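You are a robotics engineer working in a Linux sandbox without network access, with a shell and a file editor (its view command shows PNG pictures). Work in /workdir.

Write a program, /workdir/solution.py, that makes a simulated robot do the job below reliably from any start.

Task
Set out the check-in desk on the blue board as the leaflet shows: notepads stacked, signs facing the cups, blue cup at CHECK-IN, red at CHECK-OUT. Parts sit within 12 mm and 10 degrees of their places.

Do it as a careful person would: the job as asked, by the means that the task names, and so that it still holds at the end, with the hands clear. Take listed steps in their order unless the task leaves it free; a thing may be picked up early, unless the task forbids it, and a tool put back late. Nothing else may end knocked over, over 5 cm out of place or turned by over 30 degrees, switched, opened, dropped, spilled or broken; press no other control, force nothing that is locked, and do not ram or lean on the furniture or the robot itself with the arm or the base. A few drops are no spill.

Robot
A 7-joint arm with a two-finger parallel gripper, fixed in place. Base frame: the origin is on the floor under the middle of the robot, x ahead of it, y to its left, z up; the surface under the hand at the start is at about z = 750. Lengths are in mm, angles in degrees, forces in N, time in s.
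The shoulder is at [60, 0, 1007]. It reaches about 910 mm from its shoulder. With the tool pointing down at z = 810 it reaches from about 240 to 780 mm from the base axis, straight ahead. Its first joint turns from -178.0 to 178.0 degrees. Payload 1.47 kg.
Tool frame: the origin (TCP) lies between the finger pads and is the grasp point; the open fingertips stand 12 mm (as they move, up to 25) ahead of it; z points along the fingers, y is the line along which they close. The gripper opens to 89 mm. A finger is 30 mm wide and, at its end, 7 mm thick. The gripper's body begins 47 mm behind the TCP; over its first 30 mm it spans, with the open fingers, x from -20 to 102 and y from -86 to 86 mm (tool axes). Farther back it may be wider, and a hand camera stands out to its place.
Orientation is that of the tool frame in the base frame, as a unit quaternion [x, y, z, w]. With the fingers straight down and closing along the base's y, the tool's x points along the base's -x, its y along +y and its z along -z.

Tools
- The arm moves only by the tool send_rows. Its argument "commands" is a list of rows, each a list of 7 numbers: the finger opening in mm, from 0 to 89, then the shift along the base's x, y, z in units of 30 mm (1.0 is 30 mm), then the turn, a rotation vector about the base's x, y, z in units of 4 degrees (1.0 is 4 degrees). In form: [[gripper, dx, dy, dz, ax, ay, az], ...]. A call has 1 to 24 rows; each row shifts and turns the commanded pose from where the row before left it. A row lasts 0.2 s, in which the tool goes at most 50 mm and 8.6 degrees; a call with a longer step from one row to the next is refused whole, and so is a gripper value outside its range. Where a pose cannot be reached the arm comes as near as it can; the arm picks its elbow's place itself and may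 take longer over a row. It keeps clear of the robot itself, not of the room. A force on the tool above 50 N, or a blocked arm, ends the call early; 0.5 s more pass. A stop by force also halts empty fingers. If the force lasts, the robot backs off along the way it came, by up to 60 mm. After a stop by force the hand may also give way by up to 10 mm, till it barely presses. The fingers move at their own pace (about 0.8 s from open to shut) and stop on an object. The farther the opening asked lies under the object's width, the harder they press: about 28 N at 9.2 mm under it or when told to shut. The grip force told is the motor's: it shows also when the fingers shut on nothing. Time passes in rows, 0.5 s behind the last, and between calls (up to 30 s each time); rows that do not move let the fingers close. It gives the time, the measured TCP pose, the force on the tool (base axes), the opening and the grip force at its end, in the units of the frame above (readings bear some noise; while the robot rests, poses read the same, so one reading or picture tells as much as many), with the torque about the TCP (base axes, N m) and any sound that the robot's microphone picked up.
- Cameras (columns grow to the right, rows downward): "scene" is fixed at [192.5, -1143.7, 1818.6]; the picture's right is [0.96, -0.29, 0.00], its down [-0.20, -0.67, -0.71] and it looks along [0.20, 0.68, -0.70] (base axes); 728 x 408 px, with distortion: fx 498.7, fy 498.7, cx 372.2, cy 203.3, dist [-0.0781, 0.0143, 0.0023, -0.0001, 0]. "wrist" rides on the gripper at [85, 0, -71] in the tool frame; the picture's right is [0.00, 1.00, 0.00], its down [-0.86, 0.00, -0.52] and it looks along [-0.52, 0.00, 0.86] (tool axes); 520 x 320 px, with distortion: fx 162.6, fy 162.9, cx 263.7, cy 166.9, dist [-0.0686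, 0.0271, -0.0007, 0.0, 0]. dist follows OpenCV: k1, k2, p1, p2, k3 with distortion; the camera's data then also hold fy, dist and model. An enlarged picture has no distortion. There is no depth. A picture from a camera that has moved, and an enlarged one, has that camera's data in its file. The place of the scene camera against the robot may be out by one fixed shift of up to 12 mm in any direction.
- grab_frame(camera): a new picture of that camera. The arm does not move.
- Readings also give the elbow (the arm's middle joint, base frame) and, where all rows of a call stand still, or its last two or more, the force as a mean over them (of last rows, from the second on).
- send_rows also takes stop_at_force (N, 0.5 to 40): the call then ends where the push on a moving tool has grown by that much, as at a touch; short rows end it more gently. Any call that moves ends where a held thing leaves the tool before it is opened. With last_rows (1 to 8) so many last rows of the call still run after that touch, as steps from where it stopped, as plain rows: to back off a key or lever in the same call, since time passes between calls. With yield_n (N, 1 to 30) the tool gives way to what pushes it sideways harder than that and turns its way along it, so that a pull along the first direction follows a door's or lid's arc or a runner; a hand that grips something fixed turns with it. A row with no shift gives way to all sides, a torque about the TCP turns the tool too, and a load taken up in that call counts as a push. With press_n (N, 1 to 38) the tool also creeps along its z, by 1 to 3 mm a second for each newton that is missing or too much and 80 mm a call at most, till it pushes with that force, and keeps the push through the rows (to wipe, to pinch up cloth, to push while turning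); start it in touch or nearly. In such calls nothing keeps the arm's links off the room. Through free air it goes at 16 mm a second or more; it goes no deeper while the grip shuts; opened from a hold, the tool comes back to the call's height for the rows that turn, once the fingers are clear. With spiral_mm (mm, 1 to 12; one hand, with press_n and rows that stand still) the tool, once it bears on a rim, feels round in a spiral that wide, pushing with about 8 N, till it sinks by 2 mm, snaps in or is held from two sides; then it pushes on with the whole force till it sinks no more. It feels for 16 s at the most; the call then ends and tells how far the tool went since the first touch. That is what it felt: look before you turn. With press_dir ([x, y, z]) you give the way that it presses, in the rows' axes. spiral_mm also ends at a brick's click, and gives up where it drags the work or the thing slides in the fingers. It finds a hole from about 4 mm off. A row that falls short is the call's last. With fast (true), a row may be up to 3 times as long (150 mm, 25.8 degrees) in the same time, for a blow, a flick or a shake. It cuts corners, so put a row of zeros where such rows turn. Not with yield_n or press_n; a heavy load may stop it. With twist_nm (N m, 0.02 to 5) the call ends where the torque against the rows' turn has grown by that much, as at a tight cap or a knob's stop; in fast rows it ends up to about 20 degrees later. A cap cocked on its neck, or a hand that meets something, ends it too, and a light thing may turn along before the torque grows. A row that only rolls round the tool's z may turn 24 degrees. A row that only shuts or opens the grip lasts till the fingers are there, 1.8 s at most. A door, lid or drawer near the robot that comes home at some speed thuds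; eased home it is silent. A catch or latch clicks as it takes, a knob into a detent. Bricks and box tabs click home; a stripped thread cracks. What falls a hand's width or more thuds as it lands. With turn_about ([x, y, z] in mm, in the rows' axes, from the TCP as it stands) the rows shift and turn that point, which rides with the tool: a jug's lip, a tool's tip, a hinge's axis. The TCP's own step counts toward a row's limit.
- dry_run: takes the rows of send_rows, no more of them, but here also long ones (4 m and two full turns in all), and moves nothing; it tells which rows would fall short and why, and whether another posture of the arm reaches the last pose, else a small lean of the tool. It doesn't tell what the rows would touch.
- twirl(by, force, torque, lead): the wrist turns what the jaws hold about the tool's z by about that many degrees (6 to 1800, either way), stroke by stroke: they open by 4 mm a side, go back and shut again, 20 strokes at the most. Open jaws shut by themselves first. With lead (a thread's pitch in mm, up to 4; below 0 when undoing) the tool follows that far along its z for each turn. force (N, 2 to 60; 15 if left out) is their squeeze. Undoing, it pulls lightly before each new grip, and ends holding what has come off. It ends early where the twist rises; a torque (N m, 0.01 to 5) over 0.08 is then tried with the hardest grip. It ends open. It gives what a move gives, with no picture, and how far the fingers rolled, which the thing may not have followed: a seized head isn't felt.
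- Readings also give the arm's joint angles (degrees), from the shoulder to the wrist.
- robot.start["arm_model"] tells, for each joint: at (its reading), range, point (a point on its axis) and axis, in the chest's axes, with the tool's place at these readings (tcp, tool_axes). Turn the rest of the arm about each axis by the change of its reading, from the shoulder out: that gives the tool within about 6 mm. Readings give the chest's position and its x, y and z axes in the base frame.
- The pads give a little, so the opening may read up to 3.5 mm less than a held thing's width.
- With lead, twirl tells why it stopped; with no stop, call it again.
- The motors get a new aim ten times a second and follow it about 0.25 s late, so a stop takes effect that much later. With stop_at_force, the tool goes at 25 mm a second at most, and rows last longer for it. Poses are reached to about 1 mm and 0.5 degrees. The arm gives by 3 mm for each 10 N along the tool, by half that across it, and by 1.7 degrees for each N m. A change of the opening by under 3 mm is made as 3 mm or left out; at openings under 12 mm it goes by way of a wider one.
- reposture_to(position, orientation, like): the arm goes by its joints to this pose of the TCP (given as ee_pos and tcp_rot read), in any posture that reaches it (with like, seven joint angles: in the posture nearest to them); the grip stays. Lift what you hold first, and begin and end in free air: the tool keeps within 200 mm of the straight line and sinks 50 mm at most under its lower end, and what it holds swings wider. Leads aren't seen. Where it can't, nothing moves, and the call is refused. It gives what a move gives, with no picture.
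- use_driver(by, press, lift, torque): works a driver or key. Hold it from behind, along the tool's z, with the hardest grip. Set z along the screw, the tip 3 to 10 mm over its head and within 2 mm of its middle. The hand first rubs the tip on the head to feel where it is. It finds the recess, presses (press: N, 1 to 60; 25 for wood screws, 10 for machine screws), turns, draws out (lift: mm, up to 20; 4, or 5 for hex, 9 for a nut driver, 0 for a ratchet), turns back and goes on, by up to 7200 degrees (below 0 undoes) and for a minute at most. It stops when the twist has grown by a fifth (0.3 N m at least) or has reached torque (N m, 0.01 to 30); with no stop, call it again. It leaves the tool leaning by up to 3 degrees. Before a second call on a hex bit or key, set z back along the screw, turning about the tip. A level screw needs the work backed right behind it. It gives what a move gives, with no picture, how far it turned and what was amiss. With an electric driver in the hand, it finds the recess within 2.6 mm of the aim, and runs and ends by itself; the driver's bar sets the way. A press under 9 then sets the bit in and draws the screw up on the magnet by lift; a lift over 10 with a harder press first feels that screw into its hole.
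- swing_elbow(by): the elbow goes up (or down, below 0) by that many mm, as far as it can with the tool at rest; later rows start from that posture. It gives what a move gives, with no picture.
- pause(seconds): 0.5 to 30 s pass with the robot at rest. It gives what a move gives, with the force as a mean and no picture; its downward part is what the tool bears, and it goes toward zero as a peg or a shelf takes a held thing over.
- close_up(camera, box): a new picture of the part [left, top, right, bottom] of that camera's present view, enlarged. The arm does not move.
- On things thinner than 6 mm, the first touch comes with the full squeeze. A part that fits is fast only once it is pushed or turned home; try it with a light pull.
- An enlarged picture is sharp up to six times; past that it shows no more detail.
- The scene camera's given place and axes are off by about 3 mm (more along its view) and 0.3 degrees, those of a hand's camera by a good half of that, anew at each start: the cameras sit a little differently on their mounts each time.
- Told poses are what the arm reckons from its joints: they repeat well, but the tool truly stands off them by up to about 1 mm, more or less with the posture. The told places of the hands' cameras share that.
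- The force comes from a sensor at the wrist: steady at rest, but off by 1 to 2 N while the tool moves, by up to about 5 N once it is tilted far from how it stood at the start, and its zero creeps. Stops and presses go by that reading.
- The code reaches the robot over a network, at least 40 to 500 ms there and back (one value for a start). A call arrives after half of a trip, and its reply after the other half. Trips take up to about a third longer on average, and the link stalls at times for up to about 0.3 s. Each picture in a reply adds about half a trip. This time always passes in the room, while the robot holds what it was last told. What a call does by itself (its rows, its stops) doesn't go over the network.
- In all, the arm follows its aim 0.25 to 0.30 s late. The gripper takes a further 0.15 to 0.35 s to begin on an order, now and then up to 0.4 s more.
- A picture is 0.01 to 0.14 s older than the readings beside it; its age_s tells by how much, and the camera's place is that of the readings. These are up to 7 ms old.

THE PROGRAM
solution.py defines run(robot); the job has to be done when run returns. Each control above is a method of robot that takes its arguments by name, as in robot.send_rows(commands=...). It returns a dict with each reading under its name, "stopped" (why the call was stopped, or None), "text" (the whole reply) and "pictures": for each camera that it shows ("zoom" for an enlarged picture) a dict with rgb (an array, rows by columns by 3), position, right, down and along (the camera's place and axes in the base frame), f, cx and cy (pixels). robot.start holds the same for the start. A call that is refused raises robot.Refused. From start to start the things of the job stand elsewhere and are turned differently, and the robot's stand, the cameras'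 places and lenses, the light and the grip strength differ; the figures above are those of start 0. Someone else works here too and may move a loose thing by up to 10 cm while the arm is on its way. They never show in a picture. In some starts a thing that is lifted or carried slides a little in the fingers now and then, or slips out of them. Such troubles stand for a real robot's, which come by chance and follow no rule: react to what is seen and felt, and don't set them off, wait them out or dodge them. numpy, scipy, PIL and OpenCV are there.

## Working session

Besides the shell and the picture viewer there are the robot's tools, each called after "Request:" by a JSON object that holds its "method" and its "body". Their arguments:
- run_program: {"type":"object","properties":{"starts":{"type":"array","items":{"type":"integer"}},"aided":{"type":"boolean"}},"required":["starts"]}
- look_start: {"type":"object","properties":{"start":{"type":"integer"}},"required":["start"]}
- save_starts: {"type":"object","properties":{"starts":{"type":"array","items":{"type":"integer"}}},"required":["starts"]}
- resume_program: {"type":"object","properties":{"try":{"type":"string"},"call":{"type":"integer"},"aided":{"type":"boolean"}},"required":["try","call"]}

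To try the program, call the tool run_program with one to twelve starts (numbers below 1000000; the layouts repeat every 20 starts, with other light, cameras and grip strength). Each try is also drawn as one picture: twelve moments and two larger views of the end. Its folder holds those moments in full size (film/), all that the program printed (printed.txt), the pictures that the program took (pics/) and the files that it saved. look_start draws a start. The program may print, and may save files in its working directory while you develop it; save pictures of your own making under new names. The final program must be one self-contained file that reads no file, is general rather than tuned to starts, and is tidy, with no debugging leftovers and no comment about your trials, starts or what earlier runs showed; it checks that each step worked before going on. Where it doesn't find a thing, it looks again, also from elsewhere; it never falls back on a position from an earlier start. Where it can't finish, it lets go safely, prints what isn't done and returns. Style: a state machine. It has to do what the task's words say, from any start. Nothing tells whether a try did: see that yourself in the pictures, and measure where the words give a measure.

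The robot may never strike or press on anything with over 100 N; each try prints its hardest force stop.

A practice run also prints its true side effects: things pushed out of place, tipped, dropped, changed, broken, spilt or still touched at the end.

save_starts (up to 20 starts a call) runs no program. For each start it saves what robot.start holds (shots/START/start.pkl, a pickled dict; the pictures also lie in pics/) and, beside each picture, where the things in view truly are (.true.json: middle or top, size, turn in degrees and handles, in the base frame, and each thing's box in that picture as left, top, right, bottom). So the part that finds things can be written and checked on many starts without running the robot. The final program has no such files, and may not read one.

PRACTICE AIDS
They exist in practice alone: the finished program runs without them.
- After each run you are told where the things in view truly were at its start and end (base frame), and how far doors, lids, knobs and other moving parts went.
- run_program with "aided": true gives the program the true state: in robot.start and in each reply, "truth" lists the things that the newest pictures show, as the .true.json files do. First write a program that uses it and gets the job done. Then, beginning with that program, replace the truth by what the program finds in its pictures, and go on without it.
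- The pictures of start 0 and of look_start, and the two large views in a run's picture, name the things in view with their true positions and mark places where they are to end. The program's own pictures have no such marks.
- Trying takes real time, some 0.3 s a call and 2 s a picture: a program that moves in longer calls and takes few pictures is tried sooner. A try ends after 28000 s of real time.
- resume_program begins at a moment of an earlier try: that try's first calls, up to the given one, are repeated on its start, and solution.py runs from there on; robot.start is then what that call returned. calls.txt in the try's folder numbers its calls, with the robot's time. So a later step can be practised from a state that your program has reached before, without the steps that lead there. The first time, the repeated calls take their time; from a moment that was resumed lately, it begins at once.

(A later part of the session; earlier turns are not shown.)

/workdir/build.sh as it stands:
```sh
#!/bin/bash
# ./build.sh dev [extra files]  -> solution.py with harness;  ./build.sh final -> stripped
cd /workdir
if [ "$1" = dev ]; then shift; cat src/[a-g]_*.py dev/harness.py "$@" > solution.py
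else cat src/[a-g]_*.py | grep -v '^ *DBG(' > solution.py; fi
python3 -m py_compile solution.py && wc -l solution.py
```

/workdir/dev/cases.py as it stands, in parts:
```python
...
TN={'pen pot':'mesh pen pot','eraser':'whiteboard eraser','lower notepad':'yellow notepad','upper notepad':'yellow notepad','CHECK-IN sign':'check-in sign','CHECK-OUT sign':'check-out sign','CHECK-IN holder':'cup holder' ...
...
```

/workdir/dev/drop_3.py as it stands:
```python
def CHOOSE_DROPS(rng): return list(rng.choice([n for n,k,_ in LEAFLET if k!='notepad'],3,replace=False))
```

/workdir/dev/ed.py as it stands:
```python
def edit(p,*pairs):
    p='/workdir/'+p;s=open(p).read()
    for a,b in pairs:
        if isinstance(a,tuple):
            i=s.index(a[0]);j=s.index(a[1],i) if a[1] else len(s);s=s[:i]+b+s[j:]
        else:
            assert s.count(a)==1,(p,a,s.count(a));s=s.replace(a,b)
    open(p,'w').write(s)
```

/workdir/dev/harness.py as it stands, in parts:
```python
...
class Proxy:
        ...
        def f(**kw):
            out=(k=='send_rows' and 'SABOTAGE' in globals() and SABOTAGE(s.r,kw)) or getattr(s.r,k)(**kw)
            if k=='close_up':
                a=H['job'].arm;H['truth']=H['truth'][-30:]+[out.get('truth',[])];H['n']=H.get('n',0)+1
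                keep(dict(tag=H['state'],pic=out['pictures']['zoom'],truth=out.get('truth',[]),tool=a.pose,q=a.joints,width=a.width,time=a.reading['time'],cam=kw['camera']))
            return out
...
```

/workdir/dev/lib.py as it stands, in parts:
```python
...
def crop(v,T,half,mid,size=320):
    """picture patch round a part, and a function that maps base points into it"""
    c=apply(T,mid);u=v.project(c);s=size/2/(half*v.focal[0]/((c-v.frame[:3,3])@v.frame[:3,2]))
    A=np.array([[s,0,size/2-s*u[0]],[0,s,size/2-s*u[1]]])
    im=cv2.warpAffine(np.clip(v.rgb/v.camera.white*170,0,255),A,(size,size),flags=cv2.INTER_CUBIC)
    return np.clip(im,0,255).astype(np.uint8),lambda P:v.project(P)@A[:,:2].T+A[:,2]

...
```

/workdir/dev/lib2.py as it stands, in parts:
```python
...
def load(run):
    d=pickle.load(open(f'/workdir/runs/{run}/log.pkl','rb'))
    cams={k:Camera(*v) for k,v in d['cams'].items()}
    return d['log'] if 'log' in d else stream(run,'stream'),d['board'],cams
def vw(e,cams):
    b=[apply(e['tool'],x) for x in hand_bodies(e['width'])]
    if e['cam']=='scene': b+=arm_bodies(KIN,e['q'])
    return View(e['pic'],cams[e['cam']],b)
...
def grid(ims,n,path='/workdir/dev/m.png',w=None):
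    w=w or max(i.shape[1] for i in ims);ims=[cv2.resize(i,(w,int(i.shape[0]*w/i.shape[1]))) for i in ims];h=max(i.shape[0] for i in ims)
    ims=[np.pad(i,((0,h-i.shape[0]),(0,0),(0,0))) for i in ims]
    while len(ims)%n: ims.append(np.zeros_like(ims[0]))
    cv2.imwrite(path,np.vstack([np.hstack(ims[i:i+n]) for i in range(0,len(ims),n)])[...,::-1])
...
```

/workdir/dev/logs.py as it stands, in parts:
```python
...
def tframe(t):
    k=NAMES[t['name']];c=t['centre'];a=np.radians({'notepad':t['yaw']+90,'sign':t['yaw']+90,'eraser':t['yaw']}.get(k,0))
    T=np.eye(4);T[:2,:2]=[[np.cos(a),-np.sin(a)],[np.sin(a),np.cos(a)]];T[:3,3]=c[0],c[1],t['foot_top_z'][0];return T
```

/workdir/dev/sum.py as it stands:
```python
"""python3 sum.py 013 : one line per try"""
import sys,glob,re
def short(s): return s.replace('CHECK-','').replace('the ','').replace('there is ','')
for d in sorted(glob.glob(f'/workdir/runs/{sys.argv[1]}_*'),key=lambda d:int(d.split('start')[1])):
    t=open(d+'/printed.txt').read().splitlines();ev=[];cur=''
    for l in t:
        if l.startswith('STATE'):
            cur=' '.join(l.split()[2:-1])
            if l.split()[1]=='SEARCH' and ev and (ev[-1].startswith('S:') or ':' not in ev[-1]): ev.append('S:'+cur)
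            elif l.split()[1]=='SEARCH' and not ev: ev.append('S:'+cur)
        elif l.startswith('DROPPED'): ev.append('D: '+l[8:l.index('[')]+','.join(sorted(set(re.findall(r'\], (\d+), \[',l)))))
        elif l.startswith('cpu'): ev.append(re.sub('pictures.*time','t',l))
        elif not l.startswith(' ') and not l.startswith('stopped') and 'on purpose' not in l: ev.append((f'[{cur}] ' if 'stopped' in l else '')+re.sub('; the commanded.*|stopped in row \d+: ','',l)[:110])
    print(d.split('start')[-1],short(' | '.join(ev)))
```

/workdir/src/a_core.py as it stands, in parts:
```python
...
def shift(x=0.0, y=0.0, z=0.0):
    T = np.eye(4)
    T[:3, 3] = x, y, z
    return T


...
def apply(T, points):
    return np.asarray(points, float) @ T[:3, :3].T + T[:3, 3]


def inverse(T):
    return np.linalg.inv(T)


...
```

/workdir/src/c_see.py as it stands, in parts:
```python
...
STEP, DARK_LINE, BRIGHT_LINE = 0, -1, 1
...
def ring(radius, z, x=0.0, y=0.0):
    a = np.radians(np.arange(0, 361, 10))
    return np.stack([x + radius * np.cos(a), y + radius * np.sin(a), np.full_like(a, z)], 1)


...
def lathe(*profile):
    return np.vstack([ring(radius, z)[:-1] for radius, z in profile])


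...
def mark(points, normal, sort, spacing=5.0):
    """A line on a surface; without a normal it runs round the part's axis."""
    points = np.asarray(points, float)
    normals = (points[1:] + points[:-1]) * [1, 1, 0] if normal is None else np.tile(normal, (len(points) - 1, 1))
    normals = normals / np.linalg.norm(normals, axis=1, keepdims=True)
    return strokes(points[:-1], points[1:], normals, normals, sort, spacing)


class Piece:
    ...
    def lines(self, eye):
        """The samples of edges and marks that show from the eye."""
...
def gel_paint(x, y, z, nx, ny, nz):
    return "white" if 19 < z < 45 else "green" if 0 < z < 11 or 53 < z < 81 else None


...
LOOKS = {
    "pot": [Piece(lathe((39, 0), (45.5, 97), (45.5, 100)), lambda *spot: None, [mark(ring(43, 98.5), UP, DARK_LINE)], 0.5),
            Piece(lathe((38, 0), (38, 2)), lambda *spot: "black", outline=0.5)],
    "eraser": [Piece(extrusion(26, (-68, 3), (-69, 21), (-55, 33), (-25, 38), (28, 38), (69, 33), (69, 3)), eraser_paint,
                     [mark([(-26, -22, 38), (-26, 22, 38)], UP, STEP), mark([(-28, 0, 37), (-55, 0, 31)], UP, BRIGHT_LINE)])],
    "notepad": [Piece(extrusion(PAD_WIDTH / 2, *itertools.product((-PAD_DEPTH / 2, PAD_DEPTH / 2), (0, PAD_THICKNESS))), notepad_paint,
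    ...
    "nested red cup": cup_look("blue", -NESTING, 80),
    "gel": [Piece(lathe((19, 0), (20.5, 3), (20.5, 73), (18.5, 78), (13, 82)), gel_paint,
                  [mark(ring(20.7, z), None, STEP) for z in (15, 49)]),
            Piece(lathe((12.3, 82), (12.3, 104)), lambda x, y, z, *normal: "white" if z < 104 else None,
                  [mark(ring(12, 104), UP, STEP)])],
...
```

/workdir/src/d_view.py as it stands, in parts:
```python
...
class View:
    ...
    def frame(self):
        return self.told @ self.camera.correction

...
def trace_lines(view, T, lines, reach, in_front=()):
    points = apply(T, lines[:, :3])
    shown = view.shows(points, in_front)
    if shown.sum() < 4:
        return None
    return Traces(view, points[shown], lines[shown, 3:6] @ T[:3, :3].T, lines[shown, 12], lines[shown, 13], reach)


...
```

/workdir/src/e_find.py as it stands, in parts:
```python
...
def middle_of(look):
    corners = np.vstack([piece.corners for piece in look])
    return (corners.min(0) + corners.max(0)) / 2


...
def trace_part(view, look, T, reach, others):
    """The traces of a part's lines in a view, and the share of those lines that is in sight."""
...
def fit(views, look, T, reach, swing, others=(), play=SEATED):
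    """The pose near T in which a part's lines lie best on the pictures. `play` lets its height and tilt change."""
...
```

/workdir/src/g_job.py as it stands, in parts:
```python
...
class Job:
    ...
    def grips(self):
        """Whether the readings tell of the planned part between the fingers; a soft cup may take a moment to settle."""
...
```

```bash
cd /workdir && cat > dev/t38.py <<'E'
import glob,re,sys,numpy as np,collections
R=collections.defaultdict(list)
for d in sorted(sum((glob.glob(f'/workdir/runs/{r}_*') for r in sys.argv[1:]),[])):
    state=''
    for l in open(d+'/printed.txt'):
        if l.startswith('STATE'): state=l.split()[1]
        m=re.match(r'  confirm (.*?) \[.*?\] (\S+) (\S+) (\S+) \[.*?\] (\w+) ERR \[(.*?)\](.*)',l)
        if m:
            e=np.array(m[6].split(),float)
            if np.linalg.norm(e[:3])<5 and 'tilt' not in m[7]: R[m[1].replace('CHECK-IN ','').replace('CHECK-OUT ','').replace('lower ','').replace('upper ',''),m[5]].append(float(m[2])*float(m[3]))
        m=re.match(r'  found\? (.*?) (\d) \(\(\[.*?\]\), \(.*?\), \((.*?)\), (.*?), .* ERR \[(.*?)\](.*)',l)
        if m and state in('SURVEY','INSPECT'):
            e=np.array(m[5].split(),float)
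            if np.linalg.norm(e[:3])<5: R[m[1].replace('CHECK-IN ','').replace('CHECK-OUT ','').replace('lower ','').replace('upper ',''),state].append(float(m[3])*float(m[4]))
for n in sorted({k[0] for k in R}):
    print(f'{n:9}',' | '.join(f'{s[:4]} {min(R[n,s]):.2f} {np.percentile(R[n,s],10):.2f} {np.median(R[n,s]):.2f}' for s in('SURVEY','APPROACH','TAKE','VERIFY','INSPECT') if R[n,s]))
E
python3 dev/t38.py 018 019 020
```

```text
blue cup  SURV 0.47 0.50 0.57 | APPR 0.49 0.58 0.66 | TAKE 0.43 0.56 0.64 | VERI 0.40 0.49 0.54 | INSP 0.46 0.51 0.57
eraser    SURV 0.37 0.42 0.50 | APPR 0.56 0.58 0.65 | TAKE 0.47 0.51 0.57 | VERI 0.57 0.59 0.64 | INSP 0.32 0.54 0.59
hand gel  SURV 0.35 0.38 0.40 | APPR 0.38 0.40 0.46 | TAKE 0.32 0.35 0.39 | VERI 0.40 0.43 0.52 | INSP 0.34 0.37 0.41
holder    SURV 0.44 0.51 0.57 | APPR 0.51 0.57 0.65 | TAKE 0.37 0.51 0.63 | VERI 0.53 0.59 0.65 | INSP 0.45 0.46 0.47
notepad   SURV 0.53 0.58 0.61 | APPR 0.54 0.67 0.74 | TAKE 0.59 0.72 0.77 | VERI 0.58 0.65 0.71 | INSP 0.50 0.52 0.61
pen pot   SURV 0.50 0.53 0.57 | APPR 0.53 0.58 0.61 | TAKE 0.52 0.54 0.59 | VERI 0.53 0.55 0.59 | INSP 0.40 0.44 0.49
red cup   APPR 0.47 0.49 0.57 | TAKE 0.44 0.47 0.55 | VERI 0.42 0.46 0.54 | INSP 0.39 0.46 0.58
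sign      SURV 0.46 0.49 0.53 | APPR 0.39 0.43 0.54 | TAKE 0.37 0.43 0.53 | VERI 0.51 0.54 0.61 | INSP 0.37 0.43 0.49
```

```bash
cd /workdir/dev && cat > t39.py <<'E'
from lib2 import *
ims=[]
for r in ('018_start85','018_start80'):
  L,B,cams=load(r)
  es=[e for e in L if e['tag'] in('APPROACH hand gel','TAKE hand gel','VERIFY hand gel')]
  es=[es[0],es[2],es[3],es[4],es[5]]
  for e in es:
    t=[t for t in e['truth'] if t['name']=='hand gel'][0];T=shift(*t['centre'][:2],t['foot_top_z'][0]);v=vw(e,cams)
    s=fit([v],LOOKS['gel'],T,4,0);im,f=crop(v,s.frame,65,np.array([0,0,50.]),260)
    tr,_=trace_part(v,LOOKS['gel'],s.frame,4,[])
    ok=(tr.strengths*np.exp(-0.5*(tr.places/np.maximum(tr.scale,0.8)[:,None])**2)).max(1)
    for p,o in zip(f(tr.points),ok): cv2.circle(im,tuple(int(x) for x in p),1,(255,0,0) if o<0.3 else (255,255,0) if o<0.6 else (0,0,255),-1)
    print(e['tag'],round(s.edges,2),round(s.colours,2));ims.append(im)
grid(ims,5)
E
python3 t39.py
```

```text
APPROACH hand gel 0.78 0.96
TAKE hand gel 0.65 0.87
TAKE hand gel 0.51 0.84
VERIFY hand gel 0.8 0.98
VERIFY hand gel 0.57 0.83
APPROACH hand gel 0.68 0.92
TAKE hand gel 0.52 0.83
TAKE hand gel 0.44 0.69
APPROACH hand gel 0.62 0.89
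APPROACH hand gel 0.5 0.81
```

View /workdir/dev/m.png

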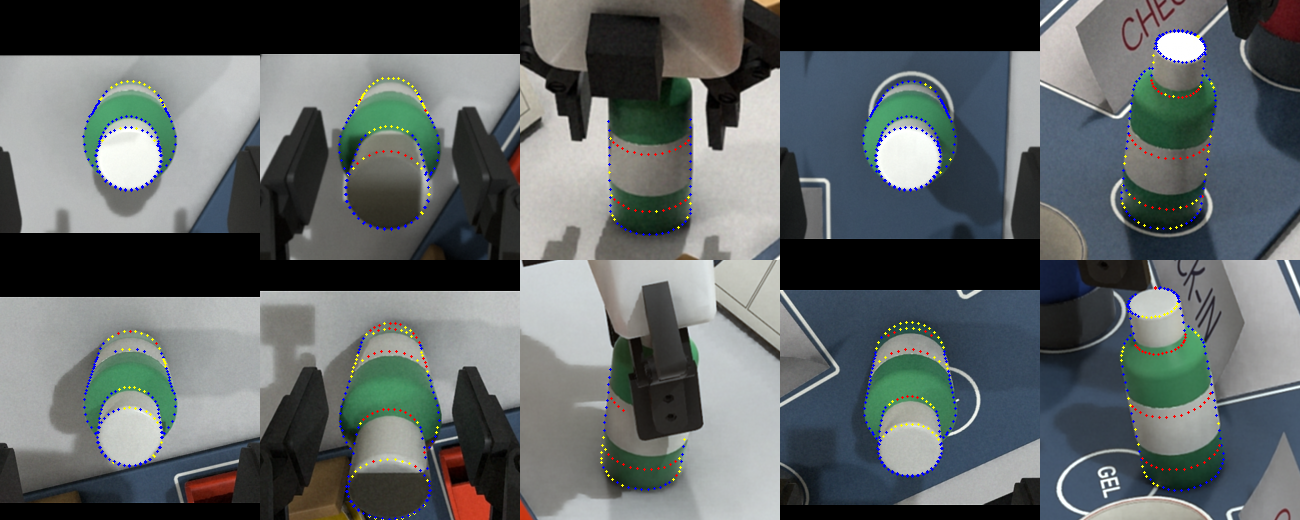

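```bash
cd /workdir/dev && cat > t40.py <<'E'
from lib2 import *
V=[]
for r in ('018_start85','018_start80','018_start78','018_start83'):
  L,B,cams=load(r)
  for e in L:
    if e['tag'] in('APPROACH hand gel','TAKE hand gel','VERIFY hand gel'):
      t=[t for t in e['truth'] if t['name']=='hand gel']
      if t:
        t=t[0];v=vw(e,cams);V.append((v,fit([v],LOOKS['gel'],shift(*t['centre'][:2],t['foot_top_z'][0]),4,0).frame))
  del L
def share(lines):
    a=b=0
    for v,T in V:
        eye=apply(inverse(T),v.frame[:3,3]);s=eye-lines[:,:3];l=lines[(lines[:,6:9]*s).sum(1)/np.linalg.norm(s,axis=1)>0.2]
        tr=trace_lines(v,T,l,3)
        if tr: a+=((tr.strengths*np.exp(-0.5*(tr.places/np.maximum(tr.scale,0.8)[:,None])**2)).max(1)*tr.weight).sum();b+=tr.weight.sum()
    return a/b
for r,zs in ((20.7,range(12,28)),(20.7,range(47,63)),(12.3,range(78,92))): print(r,[(z,round(float(share(mark(ring(r,z),None,STEP))),2)) for z in zs])
E
python3 t40.py
```

```text
20.7 [(12, 0.18), (13, 0.18), (14, 0.19), (15, 0.21), (16, 0.24), (17, 0.26), (18, 0.29), (19, 0.3), (20, 0.31), (21, 0.31), (22, 0.33), (23, 0.46), (24, 0.65), (25, 0.66), (26, 0.46), (27, 0.26)]
20.7 [(47, 0.14), (48, 0.18), (49, 0.23), (50, 0.27), (51, 0.29), (52, 0.33), (53, 0.43), (54, 0.6), (55, 0.71), (56, 0.61), (57, 0.41), (58, 0.27), (59, 0.21), (60, 0.18), (61, 0.17), (62, 0.15)]
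12.3 [(78, 0.13), (79, 0.16), (80, 0.2), (81, 0.25), (82, 0.32), (83, 0.39), (84, 0.5), (85, 0.66), (86, 0.74), (87, 0.64), (88, 0.44), (89, 0.29), (90, 0.21), (91, 0.17)]
```

```bash
cd /workdir && cat > /tmp/e.py <<'E'
import sys;sys.path.insert(0,'dev')
from ed import edit
edit('src/c_see.py',
('return "white" if 19 < z < 45 else "green" if 0 < z < 11 or 53 < z < 81 else None','return "white" if 28 < z < 52 else "green" if 0 < z < 21 or 59 < z < 83 else None'),
('(20.5, 73), (18.5, 78), (13, 82)), gel_paint','(20.5, 73), (18.5, 79), (12, 86)), gel_paint'),
('for z in (15, 49)]','for z in (24.5, 55)]'),
('lathe((12.3, 82), (12.3, 104))','lathe((12.3, 86), (12.3, 104))'))
E
python3 /tmp/e.py; cd dev; cat > t39.py <<'E'
from cases import *
ims=[]
L,B,cams=load(sys.argv[1])
for name,lk,half in (('hand gel','gel',65),('eraser','eraser',85),('blue cup','nested blue cup',65),('CHECK-IN holder','holder',45)):
  es=[e for e in L if e['tag'] in('APPROACH '+name,'TAKE '+name,'VERIFY '+name)];es=[es[0],es[1],es[2],es[-2],es[-1]];row=[]
  for e in es:
    v=vw(e,cams);ts=[t for t in e['truth'] if t['name']==TN[name]];t=min(ts,key=lambda t:np.linalg.norm(t['centre'][:2]-e['tool'][:2,3]));T=tframe(t)
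    s=fit([v],LOOKS[lk],T,4,3*(lk=='eraser'));im,f=crop(v,s.frame,half,middle_of(LOOKS[lk]),250)
    tr,_=trace_part(v,LOOKS[lk],s.frame,4,[])
    ok=(tr.strengths*np.exp(-0.5*(tr.places/np.maximum(tr.scale,0.8)[:,None])**2)).max(1)
    for p,o in zip(f(tr.points),ok): cv2.circle(im,tuple(int(x) for x in p),1,(0,255,255) if o<0.3 else (255,255,0) if o<0.6 else (0,0,255),-1)
    row.append((round(s.edges,2),round(s.colours,2)));ims.append(im)
  print(name,np.array(row).tolist())
grid(ims,5)
E
python3 t39.py 018_start85
```

```text
hand gel [[0.79, 0.97], [0.73, 0.92], [0.68, 0.89], [0.81, 0.98], [0.76, 0.96]]
eraser [[0.73, 0.98], [0.71, 0.96], [0.68, 0.87], [0.74, 0.99], [0.61, 0.96]]
blue cup [[0.69, 0.75], [0.81, 0.96], [0.64, 0.71], [0.79, 0.75], [0.78, 0.73]]
CHECK-IN holder [[0.68, 0.97], [0.68, 0.88], [0.69, 0.98], [0.72, 0.98], [0.74, 0.7]]
```

View /workdir/dev/m.png

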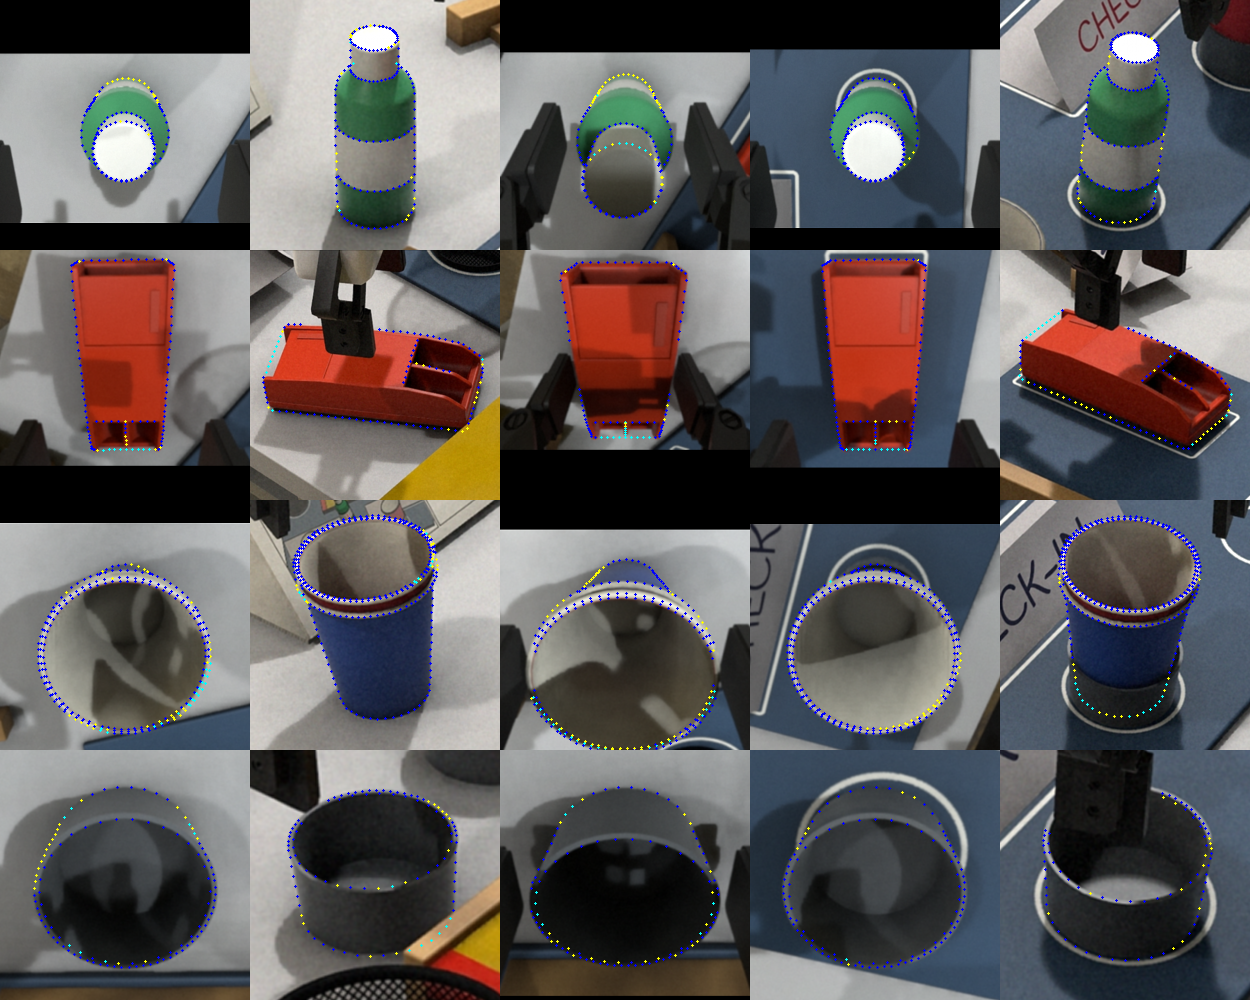

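```bash
cd /workdir
sed -i "s/re.sub('; the commanded/re.sub(r'; the commanded/" dev/sum.py; ./build.sh dev dev/drop.py dev/drop_3.py; du -sh runs; df -h /workdir | tail -1
```

```text
1992 solution.py
12G	runs
/dev/vda        252G   13G   69G  16% /
```

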